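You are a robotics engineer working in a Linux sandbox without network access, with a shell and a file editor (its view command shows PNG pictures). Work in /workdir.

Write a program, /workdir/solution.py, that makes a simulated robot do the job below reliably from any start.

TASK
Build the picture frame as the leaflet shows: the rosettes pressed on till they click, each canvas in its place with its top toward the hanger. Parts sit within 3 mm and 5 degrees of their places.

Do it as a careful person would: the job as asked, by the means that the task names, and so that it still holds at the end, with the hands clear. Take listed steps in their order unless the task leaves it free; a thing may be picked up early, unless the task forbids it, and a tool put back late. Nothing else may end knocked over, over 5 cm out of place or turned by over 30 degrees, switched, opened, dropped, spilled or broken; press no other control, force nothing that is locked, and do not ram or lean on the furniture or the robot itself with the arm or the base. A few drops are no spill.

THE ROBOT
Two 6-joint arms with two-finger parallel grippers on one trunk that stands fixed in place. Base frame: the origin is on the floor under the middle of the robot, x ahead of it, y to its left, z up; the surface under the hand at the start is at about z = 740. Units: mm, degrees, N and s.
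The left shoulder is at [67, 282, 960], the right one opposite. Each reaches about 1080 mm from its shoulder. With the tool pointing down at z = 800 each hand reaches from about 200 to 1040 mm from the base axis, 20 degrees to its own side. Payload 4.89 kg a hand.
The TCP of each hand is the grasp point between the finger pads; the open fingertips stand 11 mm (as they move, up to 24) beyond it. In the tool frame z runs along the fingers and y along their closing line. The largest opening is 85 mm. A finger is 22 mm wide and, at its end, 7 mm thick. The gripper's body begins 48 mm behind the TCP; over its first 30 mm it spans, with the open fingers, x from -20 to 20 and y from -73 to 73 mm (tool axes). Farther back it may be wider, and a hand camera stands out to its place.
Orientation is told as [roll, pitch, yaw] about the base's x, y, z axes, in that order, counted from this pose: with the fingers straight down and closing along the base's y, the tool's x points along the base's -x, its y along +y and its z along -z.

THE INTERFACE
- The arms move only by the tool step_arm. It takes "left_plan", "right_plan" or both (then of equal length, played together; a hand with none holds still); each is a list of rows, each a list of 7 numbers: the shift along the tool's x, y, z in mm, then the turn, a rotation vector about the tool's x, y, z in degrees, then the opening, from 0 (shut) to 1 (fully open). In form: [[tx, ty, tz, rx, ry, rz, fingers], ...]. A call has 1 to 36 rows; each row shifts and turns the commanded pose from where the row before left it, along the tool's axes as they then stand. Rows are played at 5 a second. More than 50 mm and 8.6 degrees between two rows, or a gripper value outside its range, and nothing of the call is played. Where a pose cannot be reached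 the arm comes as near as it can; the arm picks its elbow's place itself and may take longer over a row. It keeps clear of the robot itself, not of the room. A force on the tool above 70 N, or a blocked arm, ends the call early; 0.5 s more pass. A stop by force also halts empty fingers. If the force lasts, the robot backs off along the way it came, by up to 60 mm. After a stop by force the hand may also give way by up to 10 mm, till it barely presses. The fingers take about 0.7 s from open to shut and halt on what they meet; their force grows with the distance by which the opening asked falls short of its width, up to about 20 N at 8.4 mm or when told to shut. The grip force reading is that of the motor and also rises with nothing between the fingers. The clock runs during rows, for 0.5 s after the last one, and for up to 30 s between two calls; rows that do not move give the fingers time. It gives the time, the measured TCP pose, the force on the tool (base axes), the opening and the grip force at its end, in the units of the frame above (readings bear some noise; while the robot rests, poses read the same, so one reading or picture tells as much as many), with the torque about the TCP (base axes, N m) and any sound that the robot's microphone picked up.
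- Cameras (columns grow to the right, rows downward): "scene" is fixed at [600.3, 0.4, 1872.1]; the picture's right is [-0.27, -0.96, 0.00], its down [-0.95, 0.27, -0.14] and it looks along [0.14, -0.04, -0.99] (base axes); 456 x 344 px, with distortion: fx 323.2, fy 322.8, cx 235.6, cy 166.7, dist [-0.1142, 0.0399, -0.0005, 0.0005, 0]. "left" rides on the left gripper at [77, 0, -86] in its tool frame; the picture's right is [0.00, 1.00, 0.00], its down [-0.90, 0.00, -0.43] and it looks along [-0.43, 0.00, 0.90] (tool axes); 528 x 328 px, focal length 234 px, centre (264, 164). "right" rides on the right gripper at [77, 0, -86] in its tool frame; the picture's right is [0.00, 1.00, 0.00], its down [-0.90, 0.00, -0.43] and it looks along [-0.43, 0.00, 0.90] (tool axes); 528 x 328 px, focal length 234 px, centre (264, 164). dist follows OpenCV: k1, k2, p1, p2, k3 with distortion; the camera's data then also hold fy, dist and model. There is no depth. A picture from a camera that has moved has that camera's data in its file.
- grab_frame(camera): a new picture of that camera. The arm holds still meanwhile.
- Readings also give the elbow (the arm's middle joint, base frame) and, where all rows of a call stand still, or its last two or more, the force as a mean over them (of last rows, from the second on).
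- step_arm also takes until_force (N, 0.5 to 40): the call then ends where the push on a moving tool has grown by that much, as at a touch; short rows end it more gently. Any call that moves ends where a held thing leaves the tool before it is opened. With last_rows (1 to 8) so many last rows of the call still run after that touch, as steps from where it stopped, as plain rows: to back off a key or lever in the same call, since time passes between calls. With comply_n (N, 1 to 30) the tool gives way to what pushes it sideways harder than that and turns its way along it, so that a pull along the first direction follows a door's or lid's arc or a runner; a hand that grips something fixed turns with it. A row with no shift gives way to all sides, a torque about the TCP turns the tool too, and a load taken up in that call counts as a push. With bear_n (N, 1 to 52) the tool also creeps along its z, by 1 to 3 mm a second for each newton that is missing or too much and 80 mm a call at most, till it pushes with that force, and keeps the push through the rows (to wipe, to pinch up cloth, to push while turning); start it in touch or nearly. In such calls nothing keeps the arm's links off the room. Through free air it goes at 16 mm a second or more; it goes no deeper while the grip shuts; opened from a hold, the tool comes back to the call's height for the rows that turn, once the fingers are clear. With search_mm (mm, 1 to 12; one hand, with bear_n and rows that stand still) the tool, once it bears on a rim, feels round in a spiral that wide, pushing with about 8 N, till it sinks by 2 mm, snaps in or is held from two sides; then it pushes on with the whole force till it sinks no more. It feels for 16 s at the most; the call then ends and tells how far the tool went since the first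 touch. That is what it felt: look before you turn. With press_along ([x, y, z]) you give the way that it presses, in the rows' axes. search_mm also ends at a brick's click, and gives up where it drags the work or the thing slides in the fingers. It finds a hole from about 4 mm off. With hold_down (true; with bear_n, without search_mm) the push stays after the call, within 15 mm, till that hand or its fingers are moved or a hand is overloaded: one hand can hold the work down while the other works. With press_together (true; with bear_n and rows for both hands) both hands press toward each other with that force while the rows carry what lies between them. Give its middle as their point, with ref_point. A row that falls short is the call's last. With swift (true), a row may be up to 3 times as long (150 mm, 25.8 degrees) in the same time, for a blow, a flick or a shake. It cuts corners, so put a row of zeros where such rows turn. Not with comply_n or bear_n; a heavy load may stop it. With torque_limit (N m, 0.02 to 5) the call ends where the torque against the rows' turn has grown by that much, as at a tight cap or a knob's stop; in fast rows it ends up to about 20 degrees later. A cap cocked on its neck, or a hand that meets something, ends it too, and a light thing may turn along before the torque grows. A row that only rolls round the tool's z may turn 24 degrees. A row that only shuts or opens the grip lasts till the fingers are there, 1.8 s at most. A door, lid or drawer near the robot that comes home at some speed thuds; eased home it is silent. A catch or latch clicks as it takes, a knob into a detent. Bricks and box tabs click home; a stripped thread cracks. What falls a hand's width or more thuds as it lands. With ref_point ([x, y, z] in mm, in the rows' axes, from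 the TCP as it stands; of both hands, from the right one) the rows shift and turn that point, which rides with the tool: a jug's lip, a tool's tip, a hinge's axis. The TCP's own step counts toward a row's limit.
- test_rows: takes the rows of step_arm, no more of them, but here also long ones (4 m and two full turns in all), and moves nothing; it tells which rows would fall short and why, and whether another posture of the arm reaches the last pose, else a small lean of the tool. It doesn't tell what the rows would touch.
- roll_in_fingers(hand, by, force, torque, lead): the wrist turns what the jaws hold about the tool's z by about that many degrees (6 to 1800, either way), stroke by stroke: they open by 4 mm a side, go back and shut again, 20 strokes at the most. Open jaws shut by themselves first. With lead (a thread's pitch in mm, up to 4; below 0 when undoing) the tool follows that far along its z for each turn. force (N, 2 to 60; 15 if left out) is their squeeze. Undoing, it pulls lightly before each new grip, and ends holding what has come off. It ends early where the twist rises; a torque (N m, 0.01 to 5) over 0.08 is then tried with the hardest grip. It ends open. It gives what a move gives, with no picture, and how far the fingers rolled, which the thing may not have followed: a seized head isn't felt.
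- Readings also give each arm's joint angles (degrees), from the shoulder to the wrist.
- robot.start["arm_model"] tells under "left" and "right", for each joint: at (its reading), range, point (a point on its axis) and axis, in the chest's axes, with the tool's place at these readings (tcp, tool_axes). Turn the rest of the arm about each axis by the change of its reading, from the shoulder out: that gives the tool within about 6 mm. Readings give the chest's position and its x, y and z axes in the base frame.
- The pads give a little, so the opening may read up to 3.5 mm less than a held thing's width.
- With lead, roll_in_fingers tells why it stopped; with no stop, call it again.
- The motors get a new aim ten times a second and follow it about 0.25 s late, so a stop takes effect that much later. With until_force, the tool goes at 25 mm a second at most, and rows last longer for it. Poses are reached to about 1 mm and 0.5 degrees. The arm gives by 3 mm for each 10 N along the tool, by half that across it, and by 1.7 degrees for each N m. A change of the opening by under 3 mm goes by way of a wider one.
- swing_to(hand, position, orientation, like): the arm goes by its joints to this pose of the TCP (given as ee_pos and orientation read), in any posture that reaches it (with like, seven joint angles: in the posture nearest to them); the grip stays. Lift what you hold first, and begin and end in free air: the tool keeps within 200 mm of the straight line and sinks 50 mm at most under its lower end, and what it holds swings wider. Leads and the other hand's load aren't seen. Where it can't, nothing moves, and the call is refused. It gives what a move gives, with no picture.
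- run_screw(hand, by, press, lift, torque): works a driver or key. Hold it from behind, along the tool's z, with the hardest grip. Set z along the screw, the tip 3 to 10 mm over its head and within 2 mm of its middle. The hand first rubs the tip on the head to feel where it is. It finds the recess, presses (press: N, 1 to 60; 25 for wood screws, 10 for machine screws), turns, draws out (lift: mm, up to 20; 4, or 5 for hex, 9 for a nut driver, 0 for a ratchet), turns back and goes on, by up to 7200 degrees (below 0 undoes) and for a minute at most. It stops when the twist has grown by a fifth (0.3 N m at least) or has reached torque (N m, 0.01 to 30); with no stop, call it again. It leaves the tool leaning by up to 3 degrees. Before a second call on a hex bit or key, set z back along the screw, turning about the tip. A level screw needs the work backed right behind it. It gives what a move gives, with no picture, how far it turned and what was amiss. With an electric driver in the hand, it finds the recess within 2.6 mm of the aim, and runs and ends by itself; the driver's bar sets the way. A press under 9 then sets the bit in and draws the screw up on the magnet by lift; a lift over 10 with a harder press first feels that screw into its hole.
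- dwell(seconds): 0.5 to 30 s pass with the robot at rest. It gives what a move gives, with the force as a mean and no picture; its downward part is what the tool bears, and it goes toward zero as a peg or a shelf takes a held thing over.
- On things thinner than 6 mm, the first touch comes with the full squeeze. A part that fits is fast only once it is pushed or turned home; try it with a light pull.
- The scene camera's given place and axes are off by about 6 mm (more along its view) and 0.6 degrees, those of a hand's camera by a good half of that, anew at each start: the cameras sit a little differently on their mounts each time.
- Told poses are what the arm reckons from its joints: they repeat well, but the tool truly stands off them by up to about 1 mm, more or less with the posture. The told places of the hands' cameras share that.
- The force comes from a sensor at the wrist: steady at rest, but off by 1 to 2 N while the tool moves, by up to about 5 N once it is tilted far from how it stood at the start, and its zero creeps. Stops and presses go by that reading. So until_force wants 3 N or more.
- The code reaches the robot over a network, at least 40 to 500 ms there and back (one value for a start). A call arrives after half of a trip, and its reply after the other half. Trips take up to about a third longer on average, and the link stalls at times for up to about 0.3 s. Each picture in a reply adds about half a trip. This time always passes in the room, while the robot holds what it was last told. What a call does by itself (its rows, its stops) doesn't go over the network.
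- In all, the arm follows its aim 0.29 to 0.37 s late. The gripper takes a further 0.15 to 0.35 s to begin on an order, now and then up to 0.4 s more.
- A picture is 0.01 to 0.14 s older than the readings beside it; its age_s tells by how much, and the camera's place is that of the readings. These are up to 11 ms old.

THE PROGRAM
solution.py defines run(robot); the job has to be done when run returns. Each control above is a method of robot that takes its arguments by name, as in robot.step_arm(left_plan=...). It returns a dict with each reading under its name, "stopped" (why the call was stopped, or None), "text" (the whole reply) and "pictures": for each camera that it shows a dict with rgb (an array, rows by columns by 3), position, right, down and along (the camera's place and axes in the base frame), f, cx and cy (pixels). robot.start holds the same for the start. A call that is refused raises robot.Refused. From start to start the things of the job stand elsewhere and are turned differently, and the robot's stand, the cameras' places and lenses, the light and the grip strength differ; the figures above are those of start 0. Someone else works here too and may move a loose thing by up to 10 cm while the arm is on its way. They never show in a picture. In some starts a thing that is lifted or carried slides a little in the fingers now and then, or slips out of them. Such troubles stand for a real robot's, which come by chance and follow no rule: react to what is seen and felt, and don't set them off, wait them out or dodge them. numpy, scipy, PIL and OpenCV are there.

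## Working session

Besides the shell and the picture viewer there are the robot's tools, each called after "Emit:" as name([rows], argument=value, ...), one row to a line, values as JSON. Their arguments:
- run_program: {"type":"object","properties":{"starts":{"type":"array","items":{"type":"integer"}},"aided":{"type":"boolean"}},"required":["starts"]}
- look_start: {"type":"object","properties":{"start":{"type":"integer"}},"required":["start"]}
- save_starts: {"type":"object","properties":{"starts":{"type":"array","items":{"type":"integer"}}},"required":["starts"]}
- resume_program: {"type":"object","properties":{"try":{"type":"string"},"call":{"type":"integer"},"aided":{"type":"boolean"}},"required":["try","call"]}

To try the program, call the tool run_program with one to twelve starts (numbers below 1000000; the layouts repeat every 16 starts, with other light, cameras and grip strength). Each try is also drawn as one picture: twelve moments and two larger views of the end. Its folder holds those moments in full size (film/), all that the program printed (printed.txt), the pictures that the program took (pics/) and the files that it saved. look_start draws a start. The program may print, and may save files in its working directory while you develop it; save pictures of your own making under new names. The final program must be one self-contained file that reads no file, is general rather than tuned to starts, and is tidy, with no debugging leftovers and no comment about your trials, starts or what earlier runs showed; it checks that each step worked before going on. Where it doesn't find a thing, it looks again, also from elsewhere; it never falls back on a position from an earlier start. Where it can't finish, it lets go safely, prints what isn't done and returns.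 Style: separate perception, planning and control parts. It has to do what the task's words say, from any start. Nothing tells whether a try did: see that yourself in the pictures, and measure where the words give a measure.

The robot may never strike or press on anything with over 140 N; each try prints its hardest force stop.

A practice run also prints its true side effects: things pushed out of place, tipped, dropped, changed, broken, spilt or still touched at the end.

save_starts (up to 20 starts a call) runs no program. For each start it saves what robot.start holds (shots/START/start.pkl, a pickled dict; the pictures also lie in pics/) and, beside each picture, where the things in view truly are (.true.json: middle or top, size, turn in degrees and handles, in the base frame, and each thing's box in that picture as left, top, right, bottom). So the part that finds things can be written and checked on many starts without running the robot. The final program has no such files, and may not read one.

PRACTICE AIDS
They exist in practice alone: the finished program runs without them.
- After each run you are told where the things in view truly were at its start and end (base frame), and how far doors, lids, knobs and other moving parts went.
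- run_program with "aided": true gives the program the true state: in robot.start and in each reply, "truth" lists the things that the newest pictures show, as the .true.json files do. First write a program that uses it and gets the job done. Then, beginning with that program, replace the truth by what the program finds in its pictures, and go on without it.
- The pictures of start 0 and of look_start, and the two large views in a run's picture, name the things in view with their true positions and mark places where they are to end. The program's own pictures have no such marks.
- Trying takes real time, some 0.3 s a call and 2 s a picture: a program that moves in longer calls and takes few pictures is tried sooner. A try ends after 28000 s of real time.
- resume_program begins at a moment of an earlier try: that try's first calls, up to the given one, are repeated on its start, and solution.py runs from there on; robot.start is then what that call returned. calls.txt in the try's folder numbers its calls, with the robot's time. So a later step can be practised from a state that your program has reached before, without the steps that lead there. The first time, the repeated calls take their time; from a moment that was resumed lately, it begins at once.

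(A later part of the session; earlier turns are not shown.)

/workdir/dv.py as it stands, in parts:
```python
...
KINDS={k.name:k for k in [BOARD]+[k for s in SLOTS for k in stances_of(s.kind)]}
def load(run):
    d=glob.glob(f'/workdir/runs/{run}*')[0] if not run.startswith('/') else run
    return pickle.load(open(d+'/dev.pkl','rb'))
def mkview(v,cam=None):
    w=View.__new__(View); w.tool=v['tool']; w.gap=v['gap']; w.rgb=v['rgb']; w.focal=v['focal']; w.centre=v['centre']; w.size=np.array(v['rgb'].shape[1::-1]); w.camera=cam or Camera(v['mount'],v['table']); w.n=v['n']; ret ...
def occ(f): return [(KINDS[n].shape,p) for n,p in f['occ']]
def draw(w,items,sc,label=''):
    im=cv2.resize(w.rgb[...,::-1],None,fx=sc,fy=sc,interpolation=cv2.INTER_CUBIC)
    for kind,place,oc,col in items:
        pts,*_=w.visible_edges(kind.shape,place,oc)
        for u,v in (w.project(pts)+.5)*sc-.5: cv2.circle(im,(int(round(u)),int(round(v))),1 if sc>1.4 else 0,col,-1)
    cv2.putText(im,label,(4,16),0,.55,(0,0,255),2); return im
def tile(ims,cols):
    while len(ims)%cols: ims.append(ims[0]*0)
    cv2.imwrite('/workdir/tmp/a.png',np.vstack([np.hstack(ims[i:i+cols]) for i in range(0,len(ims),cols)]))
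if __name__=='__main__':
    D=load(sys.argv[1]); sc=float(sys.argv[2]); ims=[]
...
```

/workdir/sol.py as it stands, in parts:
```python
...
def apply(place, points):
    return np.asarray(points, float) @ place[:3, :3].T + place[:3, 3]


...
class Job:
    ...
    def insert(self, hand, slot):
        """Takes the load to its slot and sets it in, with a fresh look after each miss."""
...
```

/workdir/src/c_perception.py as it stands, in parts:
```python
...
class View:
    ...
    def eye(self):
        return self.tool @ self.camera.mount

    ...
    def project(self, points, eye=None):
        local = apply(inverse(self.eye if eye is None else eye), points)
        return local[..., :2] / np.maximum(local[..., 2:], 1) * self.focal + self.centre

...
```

Emit:
run_program(starts=[48,49,50,51,52,54,55,56,58,59])

```text
start 48: the program ran to its end; ended at 773 s after 292 calls; force stops 0; side effects: none; picture: runs/016_start48/film.png
truly, at the start (base frame, mm): backing board middle [906.0, -50.0, 754.0], turned -90.0 degrees; long frame rail middle [715.0, -81.0, 747.0], turned -85.0 degrees; short frame rail middle [936.0, -232.0, 747.0], turned 2.0 degrees; long frame rail middle [782.0, -15.0, 747.0], turned -89.0 degrees; short frame rail middle [917.0, -326.0, 747.0], turned -41.0 degrees; long divider middle [1041.0, 38.0, 746.0], turned -86.0 degrees; short divider middle [751.0, -367.0, 746.0], turned -122.0 degrees; short divider middle [716.0, -512.0, 746.0], turned 74.0 degrees; small hill canvas middle [751.0, 299.0, 749.0], turned -105.0 degrees; small palm canvas middle [982.0, 162.0, 749.0], turned 88.0 degrees; small sunflower canvas middle [1008.0, 365.0, 749.0], turned -40.0 degrees; small harbour canvas middle [726.0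, 188.0, 749.0], turned 136.0 degrees; small cat canvas middle [867.0, 262.0, 749.0], turned 4.0 degrees; small poppy canvas middle [891.0, 165.0, 749.0], turned 132.0 degrees; corner rosette middle [787.0, -267.0, 747.0], turned -52.0 degrees; corner rosette middle [975.0, -495.0, 747.0], turned 52.0 degrees
truly, at the end (base frame, mm): backing board middle [924.0, -48.0, 754.0], turned -93.0 degrees; long frame rail middle [845.0, -44.0, 755.0], turned 87.0 degrees; short frame rail middle [905.0, -175.0, 755.0], turned -4.0 degrees; long frame rail middle [980.0, -52.0, 755.0], turned -93.0 degrees; short frame rail middle [920.0, 80.0, 755.0], turned -3.0 degrees; long divider middle [1041.0, 38.0, 746.0], turned -86.0 degrees; short divider middle [751.0, -367.0, 746.0], turned -122.0 degrees; short divider middle [716.0, -512.0, 746.0], turned 74.0 degrees; small hill canvas middle [751.0, 299.0, 749.0], turned -105.0 degrees; small palm canvas middle [982.0, 162.0, 749.0], turned 88.0 degrees; small sunflower canvas middle [1008.0, 365.0, 749.0], turned -40.0 degrees; small harbour canvas middle [726.0, 188.0, 749.0], turned 136.0 degrees; small cat canvas middle [867.0, 262.0, 749.0], turned 4.0 degrees; small poppy canvas middle [891.0, 165.0, 749.0], turned 132.0 degrees; corner rosette middle [987.0, 68.0, 773.0], turned -49.0 degrees; corner rosette middle [973.0, -179.0, 769.0], turned 131.0 degrees
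the long rail has left the fingers
the bottom rail does not go in
the rosette has left the fingers
the rosette sits badly in the fingers
there is no room for the rosette
there is no room for the rosette
there is no room for the rosette
there is no room for the rosette
there is no room for the rosette
there is no room for the rosette
there is no room for the rosette
there is no room for the rosette
there is no room for the rosette
there is no room for the rosette
there is no room for the rosette
there is no room for the rosette
there is no room for the rosette
there is no room for the rosette
there is no room for the rosette
there is no room for the rosette
not done: top left rosette, long divider, left short divider, right short divider, hill canvas, palm canvas, sunflower canvas, harbour canvas, cat canvas, poppy canvas
calls 292 views 90 real 1052s (steps 760 pics 96 cpu 117 mem 278)

start 49: the program ran to its end; ended at 1093 s after 459 calls; force stops 0; side effects: none; picture: runs/016_start49/film.png
truly, at the start (base frame, mm): backing board middle [856.0, 8.0, 754.0], turned -90.0 degrees; long frame rail middle [669.0, -48.0, 747.0], turned 85.0 degrees; short frame rail middle [862.0, -206.0, 747.0], turned 4.0 degrees; long frame rail middle [731.0, 2.0, 747.0], turned -90.0 degrees; short frame rail middle [879.0, -260.0, 747.0], turned 0.0 degrees; long divider middle [994.0, -16.0, 746.0], turned -97.0 degrees; short divider middle [840.0, -318.0, 746.0], turned 8.0 degrees; short divider middle [756.0, -431.0, 746.0], turned -149.0 degrees; small hill canvas middle [785.0, 301.0, 749.0], turned -58.0 degrees; small palm canvas middle [942.0, 194.0, 749.0], turned -1.0 degrees; small sunflower canvas middle [890.0, 307.0, 749.0],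 turned -156.0 degrees; small harbour canvas middle [863.0, 406.0, 749.0], turned -60.0 degrees; small cat canvas middle [675.0, 379.0, 749.0], turned 8.0 degrees; small poppy canvas middle [685.0, 215.0, 749.0], turned -70.0 degrees; corner rosette middle [1105.0, -207.0, 747.0], turned 145.0 degrees; corner rosette middle [726.0, -190.0, 747.0], turned 39.0 degrees
truly, at the end (base frame, mm): backing board middle [851.0, 8.0, 754.0], turned -93.0 degrees; long frame rail middle [908.0, 5.0, 755.0], turned -93.0 degrees; short frame rail middle [847.0, 137.0, 755.0], turned -3.0 degrees; long frame rail middle [773.0, 12.0, 755.0], turned 87.0 degrees; short frame rail middle [834.0, -119.0, 755.0], turned -3.0 degrees; long divider middle [841.0, 9.0, 754.0], turned -93.0 degrees; short divider middle [930.0, -78.0, 760.0], turned -58.0 degrees; short divider middle [839.0, -30.0, 754.0], turned 177.0 degrees; small hill canvas middle [785.0, 301.0, 749.0], turned -58.0 degrees; small palm canvas middle [942.0, 194.0, 749.0], turned -1.0 degrees; small sunflower canvas middle [890.0, 307.0, 749.0], turned -156.0 degrees; small harbour canvas middle [863.0, 406.0, 749.0], turned -60.0 degrees; small cat canvas middle [675.0, 379.0, 749.0], turned 8.0 degrees; small poppy canvas middle [685.0, 215.0, 749.0], turned -70.0 degrees; corner rosette middle [779.0, 140.0, 769.0], turned 41.0 degrees; corner rosette middle [914.0, 133.0, 769.0], turned -3.0 degrees
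the short rail has left the fingers
the right arm was stopped: stopped in row 7 (right hand): the held thing left the tool; the commanded pose is now the measured one
the short rail has left the fingers
the rosette has left the fingers
the short divider has left the fingers
no way to fetch the left short divider
  return _methods._mean(a, axis=axis, dtype=dtype,
  ret = ret.dtype.type(ret / rcount)
not done: left short divider, hill canvas, palm canvas, sunflower canvas, harbour canvas, cat canvas, poppy canvas
ce) < 0.05:
       ~~~~~~~~^^^^^^^^^^^^^^^^^^^^^^^^
  File "solution.py", line 2417, in new
    r = old(*a, **k)
  File "solution.py", line 1149, in presence
    gains, shown = np.hstack([surprise.gains(apply(place, points), colours) for surprise in surprises])
                   ~~~~~~~~~^^^^^^^^^^^^^^^^^^^^^^^^^^^^^^^^^^^^^^^^^^^^^^^^^^^^^^^^^^^^^^^^^^^^^^^^^^^
    return _nx.concatenate(arrs, 1, dtype=dtype, casting=casting)
           ~~~~~~~~~~~~~~~^^^^^^^^^^^^^^^^^^^^^^^^^^^^^^^^^^^^^^^
ValueError: need at least one array to concatenate

calls 459 views 159 real 1367s (steps 1023 pics 153 cpu 136 mem 353)

start 50: the program ran to its end; ended at 1163 s after 512 calls; force stops 0; side effects: none; picture: runs/016_start50/film.png
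truly, at the start (base frame, mm): backing board middle [852.0, 106.0, 754.0], turned -90.0 degrees; long frame rail middle [665.0, 85.0, 747.0], turned -93.0 degrees; short frame rail middle [881.0, -140.0, 747.0], turned 6.0 degrees; long frame rail middle [727.0, 122.0, 747.0], turned -93.0 degrees; short frame rail middle [727.0, -410.0, 747.0], turned 74.0 degrees; long divider middle [989.0, 73.0, 746.0], turned 84.0 degrees; short divider middle [891.0, -336.0, 746.0], turned -83.0 degrees; short divider middle [735.0, -131.0, 746.0], turned -46.0 degrees; small hill canvas middle [811.0, 348.0, 749.0], turned 177.0 degrees; small palm canvas middle [665.0, 379.0, 749.0], turned 138.0 degrees; small sunflower canvas middle [930.0, 570.0, 749.0], turned -14.0 degrees; small harbour canvas middle [1057.0, 356.0, 749.0], turned 168.0 degrees; small cat canvas middle [950.0, 424.0, 749.0], turned -115.0 degrees; small poppy canvas middle [738.0, 563.0, 749.0], turned 119.0 degrees; corner rosette middle [740.0, -234.0, 747.0], turned -95.0 degrees; corner rosette middle [762.0, -290.0, 747.0], turned 101.0 degrees
truly, at the end (base frame, mm): backing board middle [851.0, 106.0, 754.0], turned -90.0 degrees; long frame rail middle [772.0, 107.0, 755.0], turned 89.0 degrees; short frame rail middle [842.0, 234.0, 755.0], turned 0.0 degrees; long frame rail middle [908.0, 106.0, 755.0], turned 90.0 degrees; short frame rail middle [840.0, -22.0, 755.0], turned 0.0 degrees; long divider middle [841.0, 105.0, 754.0], turned -90.0 degrees; short divider middle [840.0, 66.0, 755.0], turned 180.0 degrees; short divider middle [841.0, 145.0, 755.0], turned 180.0 degrees; small hill canvas middle [872.0, 186.0, 760.0], turned -90.0 degrees; small palm canvas middle [871.0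, 104.0, 760.0], turned -91.0 degrees; small sunflower canvas middle [870.0, 26.0, 760.0], turned -91.0 degrees; small harbour canvas middle [811.0, 185.0, 760.0], turned -91.0 degrees; small cat canvas middle [810.0, 105.0, 760.0], turned -90.0 degrees; small poppy canvas middle [808.0, 26.0, 760.0], turned -91.0 degrees; corner rosette middle [774.0, 234.0, 769.0], turned -138.0 degrees; corner rosette middle [771.0, -21.0, 769.0], turned -1.0 degrees
the long rail has left the fingers
the long rail has left the fingers
the left arm was stopped: stopped in row 6 (left hand): the held thing left the tool; the commanded pose is now the measured one
the left arm was stopped: stopped in row 13 (left hand): the held thing left the tool; the commanded pose is now the measured one
the long divider has left the fingers
the hill canvas has left the fingers
the hill canvas has left the fingers
the frame is built
calls 512 views 162 real 1499s (steps 1101 pics 150 cpu 154 mem 346)

start 51: the program ran to its end; ended at 506 s after 212 calls; force stops 0; side effects: none; picture: runs/016_start51/film.png
truly, at the start (base frame, mm): backing board middle [856.0, 0.0, 754.0], turned -90.0 degrees; long frame rail middle [663.0, -31.0, 747.0], turned -89.0 degrees; short frame rail middle [963.0, -204.0, 747.0], turned 1.0 degrees; long frame rail middle [728.0, -1.0, 747.0], turned -93.0 degrees; short frame rail middle [917.0, -283.0, 747.0], turned -18.0 degrees; long divider middle [1003.0, 22.0, 746.0], turned 89.0 degrees; short divider middle [1027.0, -372.0, 746.0], turned -180.0 degrees; short divider middle [702.0, -369.0, 746.0], turned 158.0 degrees; small hill canvas middle [940.0, 283.0, 749.0], turned 121.0 degrees; small palm canvas middle [713.0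, 198.0, 749.0], turned 105.0 degrees; small sunflower canvas middle [706.0, 359.0, 749.0], turned -96.0 degrees; small harbour canvas middle [906.0, 191.0, 749.0], turned -16.0 degrees; small cat canvas middle [802.0, 422.0, 749.0], turned 26.0 degrees; small poppy canvas middle [815.0, 215.0, 749.0], turned 88.0 degrees; corner rosette middle [674.0, -459.0, 747.0], turned -123.0 degrees; corner rosette middle [809.0, -229.0, 747.0], turned -160.0 degrees
truly, at the end (base frame, mm): backing board middle [856.0, 0.0, 754.0], turned -90.0 degrees; long frame rail middle [778.0, -1.0, 755.0], turned 90.0 degrees; short frame rail middle [845.0, -128.0, 755.0], turned 0.0 degrees; long frame rail middle [913.0, 0.0, 755.0], turned 90.0 degrees; short frame rail middle [845.0, 126.0, 755.0], turned 0.0 degrees; long divider middle [1003.0, 22.0, 746.0], turned 89.0 degrees; short divider middle [1027.0, -372.0, 746.0], turned -180.0 degrees; short divider middle [702.0, -369.0, 746.0], turned 158.0 degrees; small hill canvas middle [940.0, 283.0, 749.0], turned 121.0 degrees; small palm canvas middle [713.0, 198.0, 749.0], turned 105.0 degrees; small sunflower canvas middle [706.0, 359.0, 749.0], turned -96.0 degrees; small harbour canvas middle [906.0, 191.0, 749.0], turned -16.0 degrees; small cat canvas middle [802.0, 422.0, 749.0], turned 26.0 degrees; small poppy canvas middle [815.0, 215.0, 749.0], turned 88.0 degrees; corner rosette middle [674.0, -459.0, 747.0], turned -123.0 degrees; corner rosette middle [778.0, -128.0, 769.0], turned 135.0 degrees
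the long rail is not where it was
the short rail has left the fingers
the rosette has left the fingers
  return _methods._mean(a, axis=axis, dtype=dtype,
  ret = ret.dtype.type(ret / rcount)
not done: bottom left rosette, top left rosette, top right rosette, long divider, left short divider, right short divider, hill canvas, palm canvas, sunflower canvas, harbour canvas, cat canvas, poppy canvas
ce) < 0.05:
       ~~~~~~~~^^^^^^^^^^^^^^^^^^^^^^^^
  File "solution.py", line 2417, in new
    r = old(*a, **k)
  File "solution.py", line 1149, in presence
    gains, shown = np.hstack([surprise.gains(apply(place, points), colours) for surprise in surprises])
                   ~~~~~~~~~^^^^^^^^^^^^^^^^^^^^^^^^^^^^^^^^^^^^^^^^^^^^^^^^^^^^^^^^^^^^^^^^^^^^^^^^^^^
    return _nx.concatenate(arrs, 1, dtype=dtype, casting=casting)
           ~~~~~~~~~~~~~~~^^^^^^^^^^^^^^^^^^^^^^^^^^^^^^^^^^^^^^^
ValueError: need at least one array to concatenate

calls 212 views 76 real 644s (steps 452 pics 71 cpu 74 mem 248)

start 52: the program ran to its end; ended at 1032 s after 401 calls; force stops 0; side effects: none; picture: runs/016_start52/film.png
truly, at the start (base frame, mm): backing board middle [848.0, -100.0, 754.0], turned -88.0 degrees; long frame rail middle [657.0, -103.0, 747.0], turned -87.0 degrees; short frame rail middle [839.0, -368.0, 747.0], turned 68.0 degrees; long frame rail middle [712.0, -62.0, 747.0], turned -93.0 degrees; short frame rail middle [1033.0, -357.0, 747.0], turned -93.0 degrees; long divider middle [1000.0, -66.0, 746.0], turned -78.0 degrees; short divider middle [746.0, -580.0, 746.0], turned -53.0 degrees; short divider middle [947.0, -328.0, 746.0], turned 105.0 degrees; small hill canvas middle [810.0, 282.0, 749.0], turned 126.0 degrees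; small palm canvas middle [754.0, 159.0, 749.0], turned 78.0 degrees; small sunflower canvas middle [974.0, 319.0, 749.0], turned 78.0 degrees; small harbour canvas middle [892.0, 129.0, 749.0], turned -125.0 degrees; small cat canvas middle [700.0, 301.0, 749.0], turned 140.0 degrees; small poppy canvas middle [995.0, 122.0, 749.0], turned -130.0 degrees; corner rosette middle [975.0, -513.0, 747.0], turned 110.0 degrees; corner rosette middle [864.0, -529.0, 747.0], turned 160.0 degrees
truly, at the end (base frame, mm): backing board middle [849.0, -100.0, 754.0], turned -88.0 degrees; long frame rail middle [770.0, -103.0, 755.0], turned 92.0 degrees; short frame rail middle [842.0, -228.0, 755.0], turned 2.0 degrees; long frame rail middle [905.0, -98.0, 755.0], turned 92.0 degrees; short frame rail middle [833.0, 27.0, 755.0], turned 2.0 degrees; long divider middle [1000.0, -66.0, 746.0], turned -78.0 degrees; short divider middle [746.0, -580.0, 746.0], turned -53.0 degrees; short divider middle [947.0, -328.0, 746.0], turned 105.0 degrees; small hill canvas middle [810.0, 282.0, 749.0], turned 126.0 degrees; small palm canvas middle [754.0, 159.0, 749.0], turned 78.0 degrees; small sunflower canvas middle [974.0, 319.0, 749.0], turned 78.0 degrees; small harbour canvas middle [892.0, 129.0, 749.0], turned -125.0 degrees; small cat canvas middle [700.0, 301.0, 749.0], turned 140.0 degrees; small poppy canvas middle [995.0, 122.0, 749.0], turned -130.0 degrees; corner rosette middle [975.0, -513.0, 747.0], turned 110.0 degrees; corner rosette middle [910.0, -226.0, 769.0], turned 46.0 degrees
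the short rail has left the fingers
the rosette has left the fingers
no way to fetch the bottom left rosette
the rosette is not where it was
no way to fetch the bottom left rosette
the rosette is not where it was
no way to fetch the bottom left rosette
the rosette on its side is not where it was
no way to fetch the bottom left rosette
the fingers did not get round the rosette
not done: bottom left rosette, top left rosette, long divider, left short divider, right short divider, hill canvas, palm canvas, sunflower canvas, harbour canvas, cat canvas, poppy canvas
calls 401 views 157 real 1259s (steps 853 pics 168 cpu 176 mem 336)

start 54: the program ran to its end; ended at 1476 s after 633 calls; force stops 0; side effects: none; picture: runs/016_start54/film.png
truly, at the start (base frame, mm): backing board middle [846.0, 27.0, 754.0], turned -90.0 degrees; long frame rail middle [656.0, -35.0, 747.0], turned -88.0 degrees; short frame rail middle [854.0, -178.0, 747.0], turned 13.0 degrees; long frame rail middle [715.0, -6.0, 747.0], turned -95.0 degrees; short frame rail middle [799.0, -269.0, 747.0], turned -1.0 degrees; long divider middle [980.0, -6.0, 746.0], turned -85.0 degrees; short divider middle [1000.0, -358.0, 746.0], turned -178.0 degrees; short divider middle [836.0, -484.0, 746.0], turned -178.0 degrees; small hill canvas middle [761.0, 264.0, 749.0], turned -174.0 degrees; small palm canvas middle [998.0, 225.0, 749.0], turned 88.0 degrees; small sunflower canvas middle [946.0, 370.0, 749.0], turned -106.0 degrees; small harbour canvas middle [921.0, 239.0, 749.0], turned -99.0 degrees; small cat canvas middle [714.0, 391.0, 749.0], turned 4.0 degrees; small poppy canvas middle [839.0, 369.0, 749.0], turned -154.0 degrees; corner rosette middle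 [961.0, -409.0, 747.0], turned 149.0 degrees; corner rosette middle [820.0, -393.0, 747.0], turned 56.0 degrees
truly, at the end (base frame, mm): backing board middle [846.0, 27.0, 754.0], turned -91.0 degrees; long frame rail middle [903.0, 26.0, 755.0], turned 90.0 degrees; short frame rail middle [834.0, -101.0, 755.0], turned 0.0 degrees; long frame rail middle [767.0, 28.0, 755.0], turned -91.0 degrees; short frame rail middle [836.0, 155.0, 755.0], turned 179.0 degrees; long divider middle [835.0, 28.0, 754.0], turned -90.0 degrees; short divider middle [835.0, 68.0, 754.0], turned 180.0 degrees; short divider middle [834.0, -12.0, 754.0], turned 180.0 degrees; small hill canvas middle [867.0, 108.0, 760.0], turned -90.0 degrees; small palm canvas middle [865.0, 28.0, 760.0], turned -90.0 degrees; small sunflower canvas middle [865.0, -52.0, 760.0], turned -91.0 degrees; small harbour canvas middle [805.0, 108.0, 760.0], turned -91.0 degrees; small cat canvas middle [805.0, 28.0, 760.0], turned -90.0 degrees; small poppy canvas middle [803.0, -52.0, 760.0], turned -91.0 degrees; corner rosette middle [769.0, 155.0, 769.0], turned -45.0 degrees; corner rosette middle [766.0, -100.0, 769.0], turned -46.0 degrees
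the long rail has left the fingers
the long rail on its side is not where it was
the long rail on its side is not where it was
the long rail on its side is not where it was
the left arm was stopped: stopped in row 3 (left hand): the held thing left the tool; the commanded pose is now the measured one
the long rail on its side is not where it was
the long rail on its side is not where it was
the rosette has left the fingers
the short divider has left the fingers
the harbour canvas has left the fingers
the frame is built
calls 633 views 216 real 2011s (steps 1445 pics 210 cpu 274 mem 412)

start 55: the program ran to its end; ended at 1289 s after 544 calls; force stops 0; side effects: none; picture: runs/016_start55/film.png
truly, at the start (base frame, mm): backing board middle [872.0, -45.0, 754.0], turned -89.0 degrees; long frame rail middle [649.0, -69.0, 747.0], turned -93.0 degrees; short frame rail middle [1044.0, -230.0, 747.0], turned 94.0 degrees; long frame rail middle [734.0, -76.0, 747.0], turned -87.0 degrees; short frame rail middle [708.0, -497.0, 747.0], turned 130.0 degrees; long divider middle [1012.0, -16.0, 746.0], turned -93.0 degrees; short divider middle [1015.0, -404.0, 746.0], turned -152.0 degrees; short divider middle [888.0, -473.0, 746.0], turned 0.0 degrees; small hill canvas middle [852.0, 420.0, 749.0], turned -51.0 degrees; small palm canvas middle [678.0, 151.0, 749.0], turned -142.0 degrees; small sunflower canvas middle [1010.0, 364.0, 749.0], turned -61.0 degrees; small harbour canvas middle [904.0, 197.0, 749.0], turned -93.0 degrees; small cat canvas middle [788.0, 318.0, 749.0], turned -120.0 degrees; small poppy canvas middle [800.0, 179.0, 749.0], turned 42.0 degrees; corner rosette middle [909.0, -293.0, 747.0], turned 9.0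 degrees; corner rosette middle [710.0, -381.0, 747.0], turned -136.0 degrees
truly, at the end (base frame, mm): backing board middle [872.0, -45.0, 754.0], turned -88.0 degrees; long frame rail middle [792.0, -47.0, 755.0], turned 92.0 degrees; short frame rail middle [857.0, 82.0, 755.0], turned -179.0 degrees; long frame rail middle [929.0, -44.0, 755.0], turned 92.0 degrees; short frame rail middle [865.0, -173.0, 755.0], turned 1.0 degrees; long divider middle [860.0, -45.0, 754.0], turned 92.0 degrees; short divider middle [859.0, -5.0, 754.0], turned -179.0 degrees; short divider middle [861.0, -85.0, 754.0], turned -178.0 degrees; small hill canvas middle [888.0, 34.0, 760.0], turned -89.0 degrees; small palm canvas middle [890.0, -44.0, 760.0], turned -88.0 degrees; small sunflower canvas middle [891.0, -125.0, 760.0], turned -88.0 degrees; small harbour canvas middle [827.0, 33.0, 760.0], turned -88.0 degrees; small cat canvas middle [829.0, -46.0, 760.0], turned -88.0 degrees; small poppy canvas middle [831.0, -126.0, 760.0], turned -88.0 degrees; corner rosette middle [932.0, -171.0, 769.0], turned -44.0 degrees; corner rosette middle [789.0, 80.0, 769.0], turned 91.0 degrees
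the long rail has left the fingers
no way to fetch the top rail
the rosette has left the fingers
the short divider has left the fingers
the harbour canvas has left the fingers
the left arm was stopped: stopped in row 10 (left hand): the held thing left the tool; the commanded pose is now the measured one
the frame is built
calls 544 views 177 real 1688s (steps 1278 pics 205 cpu 141 mem 364)

start 56: the program ran to its end; ended at 1080 s after 481 calls; force stops 0; side effects: none; picture: runs/016_start56/film.png
truly, at the start (base frame, mm): backing board middle [855.0, -73.0, 754.0], turned -93.0 degrees; long frame rail middle [662.0, -137.0, 747.0], turned -85.0 degrees; short frame rail middle [891.0, -305.0, 747.0], turned 5.0 degrees; long frame rail middle [726.0, -94.0, 747.0], turned -91.0 degrees; short frame rail middle [882.0, -365.0, 747.0], turned -3.0 degrees; long divider middle [1031.0, -68.0, 746.0], turned 93.0 degrees; short divider middle [807.0, -451.0, 746.0], turned -176.0 degrees; short divider middle [717.0, -527.0, 746.0], turned -121.0 degrees; small hill canvas middle [987.0, 152.0, 749.0], turned -76.0 degrees; small palm canvas middle [751.0, 130.0, 749.0], turned 124.0 degrees; small sunflower canvas middle [882.0, 149.0, 749.0], turned 49.0 degrees; small harbour canvas middle [978.0, 308.0, 749.0], turned -177.0 degrees; small cat canvas middle [758.0, 282.0, 749.0], turned 98.0 degrees; small poppy canvas middle [658.0, 267.0, 749.0], turned 167.0 degrees; corner rosette middle [798.0, -255.0, 747.0], turned 83.0 degrees; corner rosette middle [837.0, -565.0, 747.0], turned -170.0 degrees
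truly, at the end (base frame, mm): backing board middle [853.0, -73.0, 754.0], turned -93.0 degrees; long frame rail middle [910.0, -76.0, 755.0], turned 87.0 degrees; short frame rail middle [849.0, 55.0, 755.0], turned 177.0 degrees; long frame rail middle [774.0, -68.0, 755.0], turned 87.0 degrees; short frame rail middle [835.0, -200.0, 755.0], turned -3.0 degrees; long divider middle [841.0, -72.0, 754.0], turned 87.0 degrees; short divider middle [839.0, -111.0, 754.0], turned 177.0 degrees; short divider middle [844.0, -32.0, 754.0], turned 177.0 degrees; small hill canvas middle [875.0, 6.0, 760.0], turned -93.0 degrees; small palm canvas middle [872.0, -74.0, 760.0], turned -93.0 degrees; small sunflower canvas middle [868.0, -154.0, 760.0], turned -93.0 degrees; small harbour canvas middle [815.0, 9.0, 760.0], turned -93.0 degrees; small cat canvas middle [811.0, -70.0, 760.0], turned -93.0 degrees; small poppy canvas middle [806.0, -150.0, 760.0], turned -93.0 degrees; corner rosette middle [767.0, -196.0, 769.0], turned -4.0 degrees; corner rosette middle [902.0, -203.0, 769.0], turned 87.0 degrees
the bottom rail does not show in its place
the short rail has left the fingers
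the rosette has left the fingers
the long divider has left the fingers
the sunflower canvas has left the fingers
the frame is built
calls 481 views 150 real 1350s (steps 1018 pics 136 cpu 111 mem 333)

start 58: the program ran to its end; ended at 1376 s after 624 calls; force stops 0; side effects: none; picture: runs/016_start58/film.png
truly, at the start (base frame, mm): backing board middle [864.0, 10.0, 754.0], turned -85.0 degrees; long frame rail middle [654.0, 20.0, 747.0], turned -87.0 degrees; short frame rail middle [738.0, -221.0, 747.0], turned 178.0 degrees; long frame rail middle [728.0, -1.0, 747.0], turned 93.0 degrees; short frame rail middle [961.0, -215.0, 747.0], turned 29.0 degrees; long divider middle [1030.0, 74.0, 746.0], turned 86.0 degrees; short divider middle [932.0, -305.0, 746.0], turned -175.0 degrees; short divider middle [740.0, -480.0, 746.0], turned -27.0 degrees; small hill canvas middle [848.0, 309.0, 749.0], turned -107.0 degrees; small palm canvas middle [686.0, 228.0, 749.0], turned -7.0 degrees; small sunflower canvas middle [943.0, 274.0, 749.0], turned -89.0 degrees; small harbour canvas middle [663.0, 326.0, 749.0], turned -100.0 degrees; small cat canvas middle [882.0, 424.0, 749.0], turned 153.0 degrees; small poppy canvas middle [1039.0, 310.0, 749.0], turned -67.0 degrees; corner rosette middle [726.0, -171.0, 747.0], turned 64.0 degrees; corner rosette middle [751.0, -381.0, 747.0], turned -145.0 degrees
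truly, at the end (base frame, mm): backing board middle [864.0, 11.0, 754.0], turned -85.0 degrees; long frame rail middle [920.0, 16.0, 755.0], turned 95.0 degrees; short frame rail middle [843.0, 137.0, 755.0], turned 4.0 degrees; long frame rail middle [786.0, 5.0, 755.0], turned -85.0 degrees; short frame rail middle [864.0, -117.0, 755.0], turned -175.0 degrees; long divider middle [1030.0, 74.0, 746.0], turned 86.0 degrees; short divider middle [932.0, -305.0, 746.0], turned -175.0 degrees; short divider middle [740.0, -480.0, 746.0], turned -27.0 degrees; small hill canvas middle [848.0, 309.0, 749.0], turned -107.0 degrees; small palm canvas middle [686.0, 228.0, 749.0], turned -7.0 degrees; small sunflower canvas middle [943.0, 274.0, 749.0], turned -89.0 degrees; small harbour canvas middle [663.0, 326.0, 749.0], turned -100.0 degrees; small cat canvas middle [882.0, 424.0, 749.0], turned 153.0 degrees; small poppy canvas middle [1039.0, 310.0, 749.0], turned -67.0 degrees; corner rosette middle [775.0, 131.0, 769.0], turned 4.0 degrees; corner rosette middle [874.0, 40.0, 758.0], turned -14.0 degrees
the long rail has left the fingers
the rosette has left the fingers
the right arm was stopped: stopped in row 13 (right hand): the held thing left the tool; the commanded pose is now the measured one
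no way to fetch the top left rosette
no way to fetch the top left rosette
no way to fetch the top left rosette
no way to fetch the top left rosette
no way to fetch the top left rosette
no way to fetch the top left rosette
no way to fetch the top left rosette
no way to fetch the top left rosette
no way to fetch the top left rosette
no way to fetch the top left rosette
no way to fetch the top left rosette
no way to fetch the top left rosette
no way to fetch the top left rosette
no way to fetch the top left rosette
no way to fetch the top left rosette
not done: top left rosette, long divider, left short divider, right short divider, hill canvas, palm canvas, sunflower canvas, harbour canvas, cat canvas, poppy canvas
calls 624 views 260 real 1634s (steps 1156 pics 226 cpu 175 mem 453)

start 59: the program ran to its end; ended at 1115 s after 517 calls; force stops 0; side effects: none; picture: runs/016_start59/film.png
truly, at the start (base frame, mm): backing board middle [843.0, 58.0, 754.0], turned -91.0 degrees; long frame rail middle [667.0, 61.0, 747.0], turned 85.0 degrees; short frame rail middle [838.0, -163.0, 747.0], turned 21.0 degrees; long frame rail middle [721.0, 50.0, 747.0], turned -90.0 degrees; short frame rail middle [974.0, -255.0, 747.0], turned -19.0 degrees; long divider middle [1019.0, 332.0, 746.0], turned 83.0 degrees; short divider middle [887.0, -380.0, 746.0], turned 32.0 degrees; short divider middle [737.0, -440.0, 746.0], turned -22.0 degrees; small hill canvas middle [887.0, 494.0, 749.0], turned -3.0 degrees; small palm canvas middle [664.0, 268.0, 749.0], turned 173.0 degrees; small sunflower canvas middle [898.0, 352.0, 749.0], turned 76.0 degrees; small harbour canvas middle [1002.0, 13.0, 749.0], turned 129.0 degrees; small cat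 canvas middle [675.0, 436.0, 749.0], turned -66.0 degrees; small poppy canvas middle [798.0, 405.0, 749.0], turned -163.0 degrees; corner rosette middle [651.0, -245.0, 747.0], turned -90.0 degrees; corner rosette middle [841.0, -245.0, 747.0], turned 44.0 degrees
truly, at the end (base frame, mm): backing board middle [843.0, 57.0, 754.0], turned -91.0 degrees; long frame rail middle [764.0, 58.0, 755.0], turned -91.0 degrees; short frame rail middle [830.0, -70.0, 755.0], turned -1.0 degrees; long frame rail middle [900.0, 56.0, 755.0], turned 89.0 degrees; short frame rail middle [833.0, 185.0, 755.0], turned 179.0 degrees; long divider middle [832.0, 57.0, 754.0], turned -91.0 degrees; short divider middle [831.0, 17.0, 754.0], turned 179.0 degrees; short divider middle [833.0, 96.0, 754.0], turned 179.0 degrees; small hill canvas middle [864.0, 137.0, 760.0], turned -91.0 degrees; small palm canvas middle [863.0, 57.0, 760.0], turned -91.0 degrees; small sunflower canvas middle [861.0, -22.0, 760.0], turned -91.0 degrees; small harbour canvas middle [802.0, 137.0, 760.0], turned -91.0 degrees; small cat canvas middle [802.0, 57.0, 760.0], turned -91.0 degrees; small poppy canvas middle [799.0, -22.0, 760.0], turned -91.0 degrees; corner rosette middle [766.0, 185.0, 769.0], turned 176.0 degrees; corner rosette middle [897.0, -72.0, 769.0], turned -45.0 degrees
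the short rail has left the fingers
the rosette has left the fingers
the top left rosette does not go in
the short divider has left the fingers
the cat canvas has left the fingers
the frame is built
calls 517 views 160 real 1432s (steps 1123 pics 136 cpu 116 mem 347)
```

```bash
cd /workdir && cp -r src bak/src_016 && cat > ev.sh <<'EOF'
#!/bin/bash
# ev.sh RUN : events after each trouble
grep -E "CARRY|SETBACK|STRAY|STANCE|INJECT|detect|Error" runs/$1*/log.txt | sed -E 's/array|np\.[a-z_0-9]+//g; s/[()]//g; s/ +/ /g; s/ slack [0-9.]+//; s/ cost.*//; s/ side-?0//' | awk '/INJECT|SETBACK/{p=2; if(last)print last; last=""} /CARRY/{ if(p>0){print; p--; last=""} else last=$0; next} NR>2{print; if(p<1)p=1}' | cut -c1-${W:-170}
EOF
chmod +x ev.sh; for s in 48 49 51; do echo == $s; ./ev.sh 016_start$s | uniq -f1 | head -50; done
```

```text
== 48
[51] CARRY long rail [715.43 -80.54] left x-50 yaw0 lean0 w23 -> bottom rail
[59] INJECT long rail frame level [831. -10.]
[60] SETBACK the long rail has left the fingers
[62] detect []
[66] STANCE long rail on its side z0.0 tilt 0 0.58
[66] STRAY long rail [26, 27, 28] ['long rail on its side', [844.67, 11.21, 740. ], 68, 'tilt', 0, 0.58]
[72] STANCE long rail z0.0 tilt 0 0.31
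[72] STANCE long rail on its back z0.0 tilt 0 0.43
[72] STRAY long rail [29, 30, 31] ['long rail on its back', [841.3 , 5.68, 740. ], -112, 'tilt', 0, 0.43]
[72] CARRY long rail [782.09 -14.85] left x-50 yaw0 lean0 w23 -> bottom rail
[121] SETBACK the bottom rail does not go in
[130] detect []
[134] STANCE long rail z9.6 tilt 7 0.76
[134] STRAY long rail [40, 41, 42] ['long rail', [851.83, -30.51, 749.6 ], 54, 'tilt', 7, 0.76]
[141] STANCE long rail z0.0 tilt 0 0.89
[147] STANCE long rail z10.0 tilt 8 0.79
[147] CARRY long rail [852.32 -30.78] right x50 yaw180 lean0 w23 -> bottom rail
[164] CARRY long rail [740.38 -40.35] right x88 yaw0 lean37 w23 -> top rail
[225] CARRY rosette [ 723.58 -267.41] right x-1 yaw135 lean-7 w22 -> bottom left rosette
[235] INJECT rosette table tilted [ 880. -440.]
[236] SETBACK the rosette has left the fingers
[240] detect ['rosette', [821.0, -418.0], -15, 0.92]
[246] STANCE rosette z0.0 tilt 0 0.82
[246] CARRY rosette [ 820.79 -417.7 ] right x-1 yaw135 lean-7 w22 -> bottom left rosette
[261] CARRY rosette [ 974.81 -495.03] right x0 yaw90 lean-15 w22 -> top right rosette
[276] CARRY rosette [ 786.21 -267.29] left x4 yaw45 lean-22 w22 -> top left rosette
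[286] SETBACK the rosette sits badly in the fingers
[286] SETBACK there is no room for the rosette
== 49
[85] CARRY short rail [ 862.74 -207.12] right x0 yaw0 lean0 w23 -> right rail
[94] INJECT short rail table tilted [ 940. -340.]
[95] SETBACK the short rail has left the fingers
[98] detect ['short rail', [938.0, -332.0], 25, 0.88]
[104] STANCE short rail z0.0 tilt 0 0.90
[104] CARRY short rail [ 879.71 -260.61] right x0 yaw0 lean0 w23 -> right rail
[112] SETBACK the right arm was stopped: stopped in row 7 right hand: the held thing left the tool; the commanded pose is now the measured one
[114] detect ['short rail', [868.0, -217.0], 6, 0.85]
[120] STANCE short rail z0.0 tilt 0 0.95
[120] CARRY short rail [ 868.97 -216.99] right x-1 yaw0 lean7 w23 -> right rail
[135] CARRY short rail [ 937.67 -332.06] right x-18 yaw180 lean15 w23 -> left rail
[142] SETBACK the short rail has left the fingers
[144] detect []
[148] STANCE short rail on its side z0.0 tilt 0 0.82
[148] STRAY short rail [53, 54, 55] ['short rail on its side', [ 938.72, -341.25, 740. ], 22, 'tilt', 0, 0.82]
[154] STANCE short rail on its side z0.0 tilt 0 0.85
[154] CARRY short rail on its side [ 938.59 -341.38] right x0 yaw0 lean0 w14 -> turn over
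[183] STANCE short rail z0.0 tilt 0 0.89
[183] CARRY short rail [680.36 -19.81] left x0 yaw0 lean0 w23 -> left rail
[233] CARRY rosette [ 726.96 -190.84] left x0 yaw0 lean0 w22 -> bottom left rosette
[243] INJECT rosette frame tilted [908. -2.]
[244] SETBACK the rosette has left the fingers
[246] detect []
[250] STANCE rosette on its back z0.0 tilt 0 0.95
[250] STRAY rosette [80, 81, 82] ['rosette on its back', [914.35, -2.64, 740. ], 41, 'tilt', 0, 0.95]
[258] STANCE rosette z0.0 tilt 0 0.61
[258] STANCE rosette z22.9 tilt 2 0.70
[258] STRAY rosette [83, 84, 85] ['rosette', [912.56, 6.31, 762.88], -1, 'tilt', 2, 0.7]
[258] CARRY rosette [912.56 6.31] left x3 yaw0 lean-15 w22 -> top left rosette
[276] CARRY rosette [1107.31 -208.36] right x8 yaw0 lean-45 w22 -> 'spot', [ 920., -200.], 90
[297] STANCE rosette z0.0 tilt 0 0.86
[297] CARRY rosette [ 919.82 -201.77] right x-1 yaw0 lean7 w22 -> bottom left rosette
[327] CARRY short divider [ 840.56 -318.33] right x-21 yaw180 lean0 w8 -> right short divider
[335] INJECT short divider frame tilted [910. -98.]
[336] SETBACK the short divider has left the fingers
[339] detect []
[343] STANCE short divider z0.0 tilt 0 0.28
[343] STRAY short divider [107, 108, 109] []
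[361] detect []
[367] STANCE short divider on its back z0.0 tilt 0 0.24
[367] STRAY short divider [118, 119, 120] []
[367] CARRY short divider [ 755.83 -431.89] right x-21 yaw180 lean0 w8 -> right short divider
[403] detect []
[409] STANCE short divider on its side z0.0 tilt 0 0.22
[409] STRAY short divider [134, 135, 136] []
[427] detect []
[433] STANCE short divider on its back z0.0 tilt 0 0.28
[433] STRAY short divider [145, 146, 147] []
[451] detect []
[457] STANCE short divider on its back z0.0 tilt 0 0.39
== 51
[51] CARRY long rail [728.16 -1.13] left x-50 yaw0 lean0 w23 -> bottom rail
[53] SETBACK the long rail is not where it was
[55] detect ['long rail', [721.0, -30.0], 87, 0.76]
[62] STANCE long rail z0.0 tilt 0 0.79
[62] CARRY long rail [662.98 -31.31] left x-50 yaw0 lean0 w23 -> bottom rail
[80] CARRY long rail [720.27 -30.1 ] left x-48 yaw0 lean-15 w23 -> top rail
[96] CARRY short rail [ 917.92 -283.44] right x0 yaw0 lean0 w23 -> right rail
[105] INJECT short rail frame level [791. 38.]
[106] SETBACK the short rail has left the fingers
[108] detect ['rosette', [686.0, -214.0], -3, 0.74]
[110] detect ['rosette', [686.0, -214.0], -6, 0.72]
[112] STANCE short rail z21.5 tilt 13 0.48
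[112] STRAY short rail [41, 42, 43] ['short rail', [789.82, 36.91, 761.54], 161, 'tilt', 13, 0.48]
[118] STANCE rosette z0.0 tilt 0 0.95
[125] STANCE short rail z21.3 tilt 12 0.71
[125] CARRY short rail [789.65 37.77] left x0 yaw0 lean0 w23 -> left rail
[143] CARRY short rail [ 963.46 -204.19] right x1 yaw0 lean-7 w23 -> right rail
[177] CARRY rosette [ 917.92 -427.53] right x0 yaw0 lean0 w22 -> top right rosette
[185] INJECT rosette frame tilted [860. 52.]
[186] SETBACK the rosette has left the fingers
[188] detect ['rosette', [687.0, -207.0], -8, 0.64]
[190] detect ['long divider', [1003.0, 21.0], 89, 0.57, 'rosette', [687.0, -207.0], -8, 0.64]
[192] detect ['poppy canvas', [815.0, 214.0], 88, 0.85, 'long divider', [1003.0, 21.0], 89, 0.59, 'rosette', [687.0, -207.0], -8, 0.64, 'rosette', [1135.0, 2.0], 15, 0.52
[199] STANCE poppy canvas z0.0 tilt 0 0.88
[201] STANCE long divider z0.0 tilt 0 0.78
[209] STANCE rosette z0.0 tilt 0 0.96
[210] STANCE rosette z0.0 tilt 0 0.00
ValueError: need at least one to concatenate
```

```bash
cd /workdir && for s in 52 54 55 58; do echo == $s; W=140 ./ev.sh 016_start$s | uniq -f1 | head -36; done
```

```text
== 52
[119] STANCE short rail z0.0 tilt 0 0.85
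[119] CARRY short rail [ 899.6 -360.07] right x0 yaw0 lean0 w23 -> left rail
[127] INJECT short rail part level [ 693. -362.]
[128] SETBACK the short rail has left the fingers
[130] detect ['short rail', [704.0, -345.0], 3, 0.89]
[136] STANCE short rail z0.0 tilt 0 0.96
[136] CARRY short rail [ 704.58 -345.3 ] right x-18 yaw180 lean15 w23 -> left rail
[153] CARRY rosette [ 700.36 -372.48] right x0 yaw0 lean0 w22 -> bottom right rosette
[181] CARRY rosette [ 643.18 -325.81] right x0 yaw0 lean0 w22 -> bottom left rosette
[189] INJECT rosette table tilted [ 820. -420.]
[190] SETBACK the rosette has left the fingers
[192] detect ['rosette', [974.0, -513.0], -21, 0.83]
[198] STANCE rosette z0.0 tilt 0 0.75
[216] detect ['rosette', [974.0, -513.0], -8, 0.9, 'rosette', [862.0, -412.0], -4, 0.89]
[222] STANCE rosette z0.0 tilt 0 0.76
[228] STANCE rosette on its back z0.0 tilt 0 0.89
[228] CARRY rosette on its back [ 862.98 -412.41] right x-4 yaw180 lean-22 w22 -> turn over
[246] STANCE rosette on its side z0.0 tilt 0 0.12
[246] STANCE rosette on its back z0.0 tilt 0 0.89
[246] STRAY rosette [86, 87, 88] ['rosette on its back', [ 811.06, -454.25, 740. ], 50, 'tilt', 0, 0.89]
[246] CARRY rosette on its back [ 811.06 -454.25] right x-4 yaw180 lean-22 w22 -> turn over
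[265] STANCE rosette z0.0 tilt 0 0.40
[265] STANCE rosette z0.0 tilt 0 0.44
[265] STRAY rosette [91, 92, 93] ['rosette', [ 818.01, -427.97, 740. ], -1, 'tilt', 0, 0.44]
[265] CARRY rosette [ 818.01 -427.97] right x0 yaw0 lean0 w22 -> bottom left rosette
[267] SETBACK the rosette is not where it was
[269] detect ['rosette', [973.0, -513.0], -18, 0.91]
[275] STANCE rosette z0.0 tilt 0 0.81
[293] detect ['rosette', [974.0, -513.0], -8, 0.9, 'rosette', [822.0, -424.0], -8, 0.77]
[299] STANCE rosette z0.0 tilt 0 0.76
[305] STANCE rosette z0.0 tilt 0 0.44
[305] STANCE rosette on its side z0.0 tilt 0 0.43
[305] STRAY rosette [110, 111, 112] ['rosette on its side', [ 818.68, -432.82, 740. ], 154, 'tilt', 0, 0.43]
[305] CARRY rosette [ 817.38 -428.35] right x0 yaw0 lean0 w22 -> bottom left rosette
[307] SETBACK the rosette is not where it was
[309] detect ['rosette', [973.0, -513.0], -19, 0.9]
== 54
[51] CARRY long rail [714.17 -5.55] left x-50 yaw0 lean0 w23 -> bottom rail
[59] INJECT long rail part level [922. 348.]
[60] SETBACK the long rail has left the fingers
[62] detect []
[66] STANCE long rail on its side z0.0 tilt 0 0.60
[66] STRAY long rail [26, 27, 28] ['long rail on its side', [895.1 , 355.33, 740. ], -107, 'tilt', 0, 0.6]
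[72] STANCE long rail on its side z0.0 tilt 0 0.60
[72] STANCE long rail on its side z0.0 tilt 0 0.59
[72] STRAY long rail [29, 30, 31] ['long rail on its side', [894.68, 355.21, 740. ], -107, 'tilt', 0, 0.59]
[72] CARRY long rail on its side [894.68 355.21] left x25 yaw0 lean0 w14 -> turn over
[77] SETBACK the long rail on its side is not where it was
[80] detect []
[84] STANCE long rail on its side z0.0 tilt 0 0.51
[84] STRAY long rail [34, 35, 36] ['long rail on its side', [894.79, 355.28, 740. ], -107, 'tilt', 0, 0.51]
[90] STANCE long rail on its side z0.0 tilt 0 0.58
[90] STRAY long rail [37, 38, 39] ['long rail on its side', [894.84, 355.18, 740. ], -107, 'tilt', 0, 0.58]
[90] CARRY long rail on its side [894.84 355.18] left x25 yaw180 lean0 w14 -> turn over
[95] SETBACK the long rail on its side is not where it was
[98] detect []
[102] STANCE long rail on its side z0.0 tilt 0 0.58
[102] STRAY long rail [42, 43, 44] ['long rail on its side', [894.62, 355.36, 740. ], -107, 'tilt', 0, 0.58]
[108] STANCE long rail on its side z0.0 tilt 0 0.61
[108] STANCE long rail on its back z0.0 tilt 0 0.23
[108] STRAY long rail [45, 46, 47] []
[108] CARRY long rail on its side [894.86 355.27] left x40 yaw0 lean0 w14 -> turn over
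[113] SETBACK the long rail on its side is not where it was
[116] detect ['harbour canvas', [941.0, 286.0], -97, 0.89]
[118] detect []
[120] STANCE long rail on its side z0.0 tilt 0 0.52
[120] STRAY long rail [50, 51, 52] ['long rail on its side', [894.78, 355.29, 740. ], -107, 'tilt', 0, 0.52]
[126] STANCE harbour canvas z0.0 tilt 0 0.72
[132] STANCE long rail on its side z0.0 tilt 0 0.58
[132] STRAY long rail [56, 57, 58] ['long rail on its side', [894.86, 355.28, 740. ], -107, 'tilt', 0, 0.58]
[132] CARRY long rail on its side [894.86 355.28] left x40 yaw180 lean0 w14 -> turn over
[140] SETBACK the left arm was stopped: stopped in row 3 left hand: the held thing left the tool; the commanded pose is now the measured one
[142] detect []
== 55
[67] CARRY long rail [734.1 -76. ] right x58 yaw180 lean-15 w23 -> top rail
[76] INJECT long rail frame level [895. -53.]
[77] SETBACK the long rail has left the fingers
[79] detect []
[83] STANCE long rail z0.0 tilt 0 0.55
[83] STRAY long rail [31, 32, 33] ['long rail', [880.04, -30.52, 740. ], 125, 'tilt', 0, 0.55]
[89] STANCE long rail z0.0 tilt 0 0.41
[89] STANCE long rail on its side z0.0 tilt 0 0.47
[89] STRAY long rail [34, 35, 36] ['long rail on its side', [880.51, -35. , 740. ], -55, 'tilt', 0, 0.47]
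[107] detect []
[113] STANCE long rail z11.4 tilt 0 0.75
[113] STRAY long rail [45, 46, 47] ['long rail', [892.24, -51.55, 751.36], 125, 'tilt', 0, 0.75]
[119] STANCE long rail z10.9 tilt 0 0.81
[119] CARRY long rail [892.37 -51.54] right x58 yaw180 lean-15 w23 -> top rail
[136] CARRY short rail [ 707.71 -497.24] right x0 yaw0 lean0 w23 -> right rail
[174] STANCE short rail z0.0 tilt 0 0.92
[174] CARRY short rail [ 719.99 -100.11] left x0 yaw0 lean0 w23 -> left rail
[192] CARRY rosette [ 709.1 -381.83] right x0 yaw0 lean0 w22 -> bottom right rosette
[201] INJECT rosette table tilted [ 700. -380.]
[202] SETBACK the rosette has left the fingers
[204] detect ['rosette', [699.0, -378.0], 5, 0.85]
[210] STANCE rosette z0.0 tilt 0 0.90
[210] CARRY rosette [ 858.53 -264.45] right x0 yaw0 lean0 w22 -> bottom right rosette
[225] CARRY rosette [ 907.5 -293.55] right x-1 yaw0 lean7 w22 -> top right rosette
[297] STANCE long divider z0.0 tilt 0 0.84
[297] CARRY long divider [720.54 -40.11] left x-19 yaw180 lean7 w8 -> long divider
[317] CARRY short divider [ 887.57 -473. ] right x21 yaw0 lean0 w8 -> right short divider
[327] INJECT short divider frame level [ 820. -136.]
[328] SETBACK the short divider has left the fingers
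[330] detect []
[334] STANCE short divider z22.1 tilt 1 0.86
[334] STRAY short divider [107, 108, 109] ['short divider', [ 817.43, -136.98, 762.09], 125, 'tilt', 1, 0.86]
[340] STANCE short divider z22.0 tilt 0 0.84
[340] CARRY short divider [ 817.45 -136.92] right x21 yaw0 lean0 w8 -> right short divider
[367] CARRY short divider [1014.45 -404.51] right x-20 yaw180 lean7 w8 -> left short divider
[401] CARRY harbour canvas [904.28 197.13] left x0 yaw0 lean0 w50 -> harbour canvas
== 58
[68] CARRY long rail [652.81 19.76] left x-59 yaw0 lean-7 w23 -> top rail
[76] INJECT long rail part level [704. 215.]
[77] SETBACK the long rail has left the fingers
[79] detect ['long rail', [716.0, 209.0], 82, 0.62]
[85] STANCE long rail on its back z2.6 tilt 12 0.42
[85] STANCE long rail z17.8 tilt 1 0.83
[85] STRAY long rail [32, 33, 34] ['long rail', [707.76, 213.94, 757.8 ], 82, 'tilt', 1, 0.83]
[85] CARRY long rail [707.76 213.94] left x-59 yaw0 lean-7 w23 -> top rail
[101] CARRY short rail [ 960.94 -214.54] right x-1 yaw0 lean7 w23 -> right rail
[135] CARRY rosette [ 751.51 -380.7 ] right x0 yaw0 lean0 w22 -> bottom right rosette
[144] INJECT rosette frame tilted [911. 53.]
[145] SETBACK the rosette has left the fingers
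[147] detect []
[151] STANCE rosette on its back z13.0 tilt 40 0.86
[151] STRAY rosette [52, 53, 54] ['rosette on its back', [879.35, 37.47, 752.99], 112, 'tilt', 40, 0.86]
[158] STANCE rosette on its back z11.6 tilt 24 0.90
[158] CARRY rosette [ 704.93 -380.34] right x0 yaw0 lean0 w22 -> bottom right rosette
[167] SETBACK the right arm was stopped: stopped in row 13 right hand: the held thing left the tool; the commanded pose is now the measured 
[169] detect ['rosette', [776.0, -188.0], 3, 0.85]
[175] STANCE rosette z0.0 tilt 0 0.82
[175] CARRY rosette [ 775.96 -187.68] right x0 yaw45 lean0 w22 -> bottom right rosette
[189] CARRY rosette [ 725.48 -170.71] left x0 yaw0 lean0 w22 -> bottom left rosette
[244] detect []
[248] detect ['rosette', [802.0, -134.0], -17, 0.57]
[254] STANCE rosette on its back z0.0 tilt 0 0.61
[254] STRAY rosette [86, 87, 88] []
[272] detect []
[276] detect ['rosette', [802.0, -135.0], -12, 0.54]
[282] STANCE rosette on its back z0.0 tilt 0 0.60
[282] STRAY rosette [99, 100, 101] []
[300] detect []
[304] detect ['rosette', [802.0, -134.0], -18, 0.55]
[310] STANCE rosette on its side z0.0 tilt 0 0.58
[310] STRAY rosette [112, 113, 114] []
[328] detect []
[332] detect ['rosette', [802.0, -134.0], -16, 0.55]
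```

```bash
cd /workdir && cat > tmp/sv.py <<'EOF'
"""sv.py cols RUN:call ... : crops of the views of stance fits (result drawn)"""
import sys; sys.path.insert(0,'/workdir')
from dv import *
def crop(w,kind,place,oc,label,size=300,items=None):
    c=apply(place,(0,0,6)); span=np.linalg.norm(c-w.eye[:3,3]); sc=min(3.0,size/(max(kind.size[0],60)*1.15*w.focal/span))
    im=draw(w,items if items is not None else [(kind,place,oc,(255,0,255))],sc); u,v=((w.project(c)+.5)*sc).astype(int); h=size//2
    im=cv2.copyMakeBorder(im,900,900,900,900,0); u=int(np.clip(u,-600,im.shape[1]-1200)); v=int(np.clip(v,-600,im.shape[0]-1200))
    im=im[v+900-h:v+900+h,u+900-h:u+900+h].copy(); cv2.putText(im,label,(4,16),0,.5,(0,0,255),1); return im
if __name__=='__main__':
    ims=[]
    for a in sys.argv[2:]:
        run,ix=a.split(':'); D=load(run)
        for n in ix.split(','):
            s=[s for s in D['stances'] if int(n) in s['views']][0]; k,p,sc=s['result']
            ims+=[crop(mkview(D['views'][m]),KINDS[k],p,occ(s),f'{run[-2:]}/{m} {k[-14:]} {sc:.2f}') for m in s['views']]
    tile(ims,int(sys.argv[1]))
EOF
python3 tmp/sv.py 6 016_start48:26,29 016_start49:80,83,107,118
```

```text
(no output)
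```

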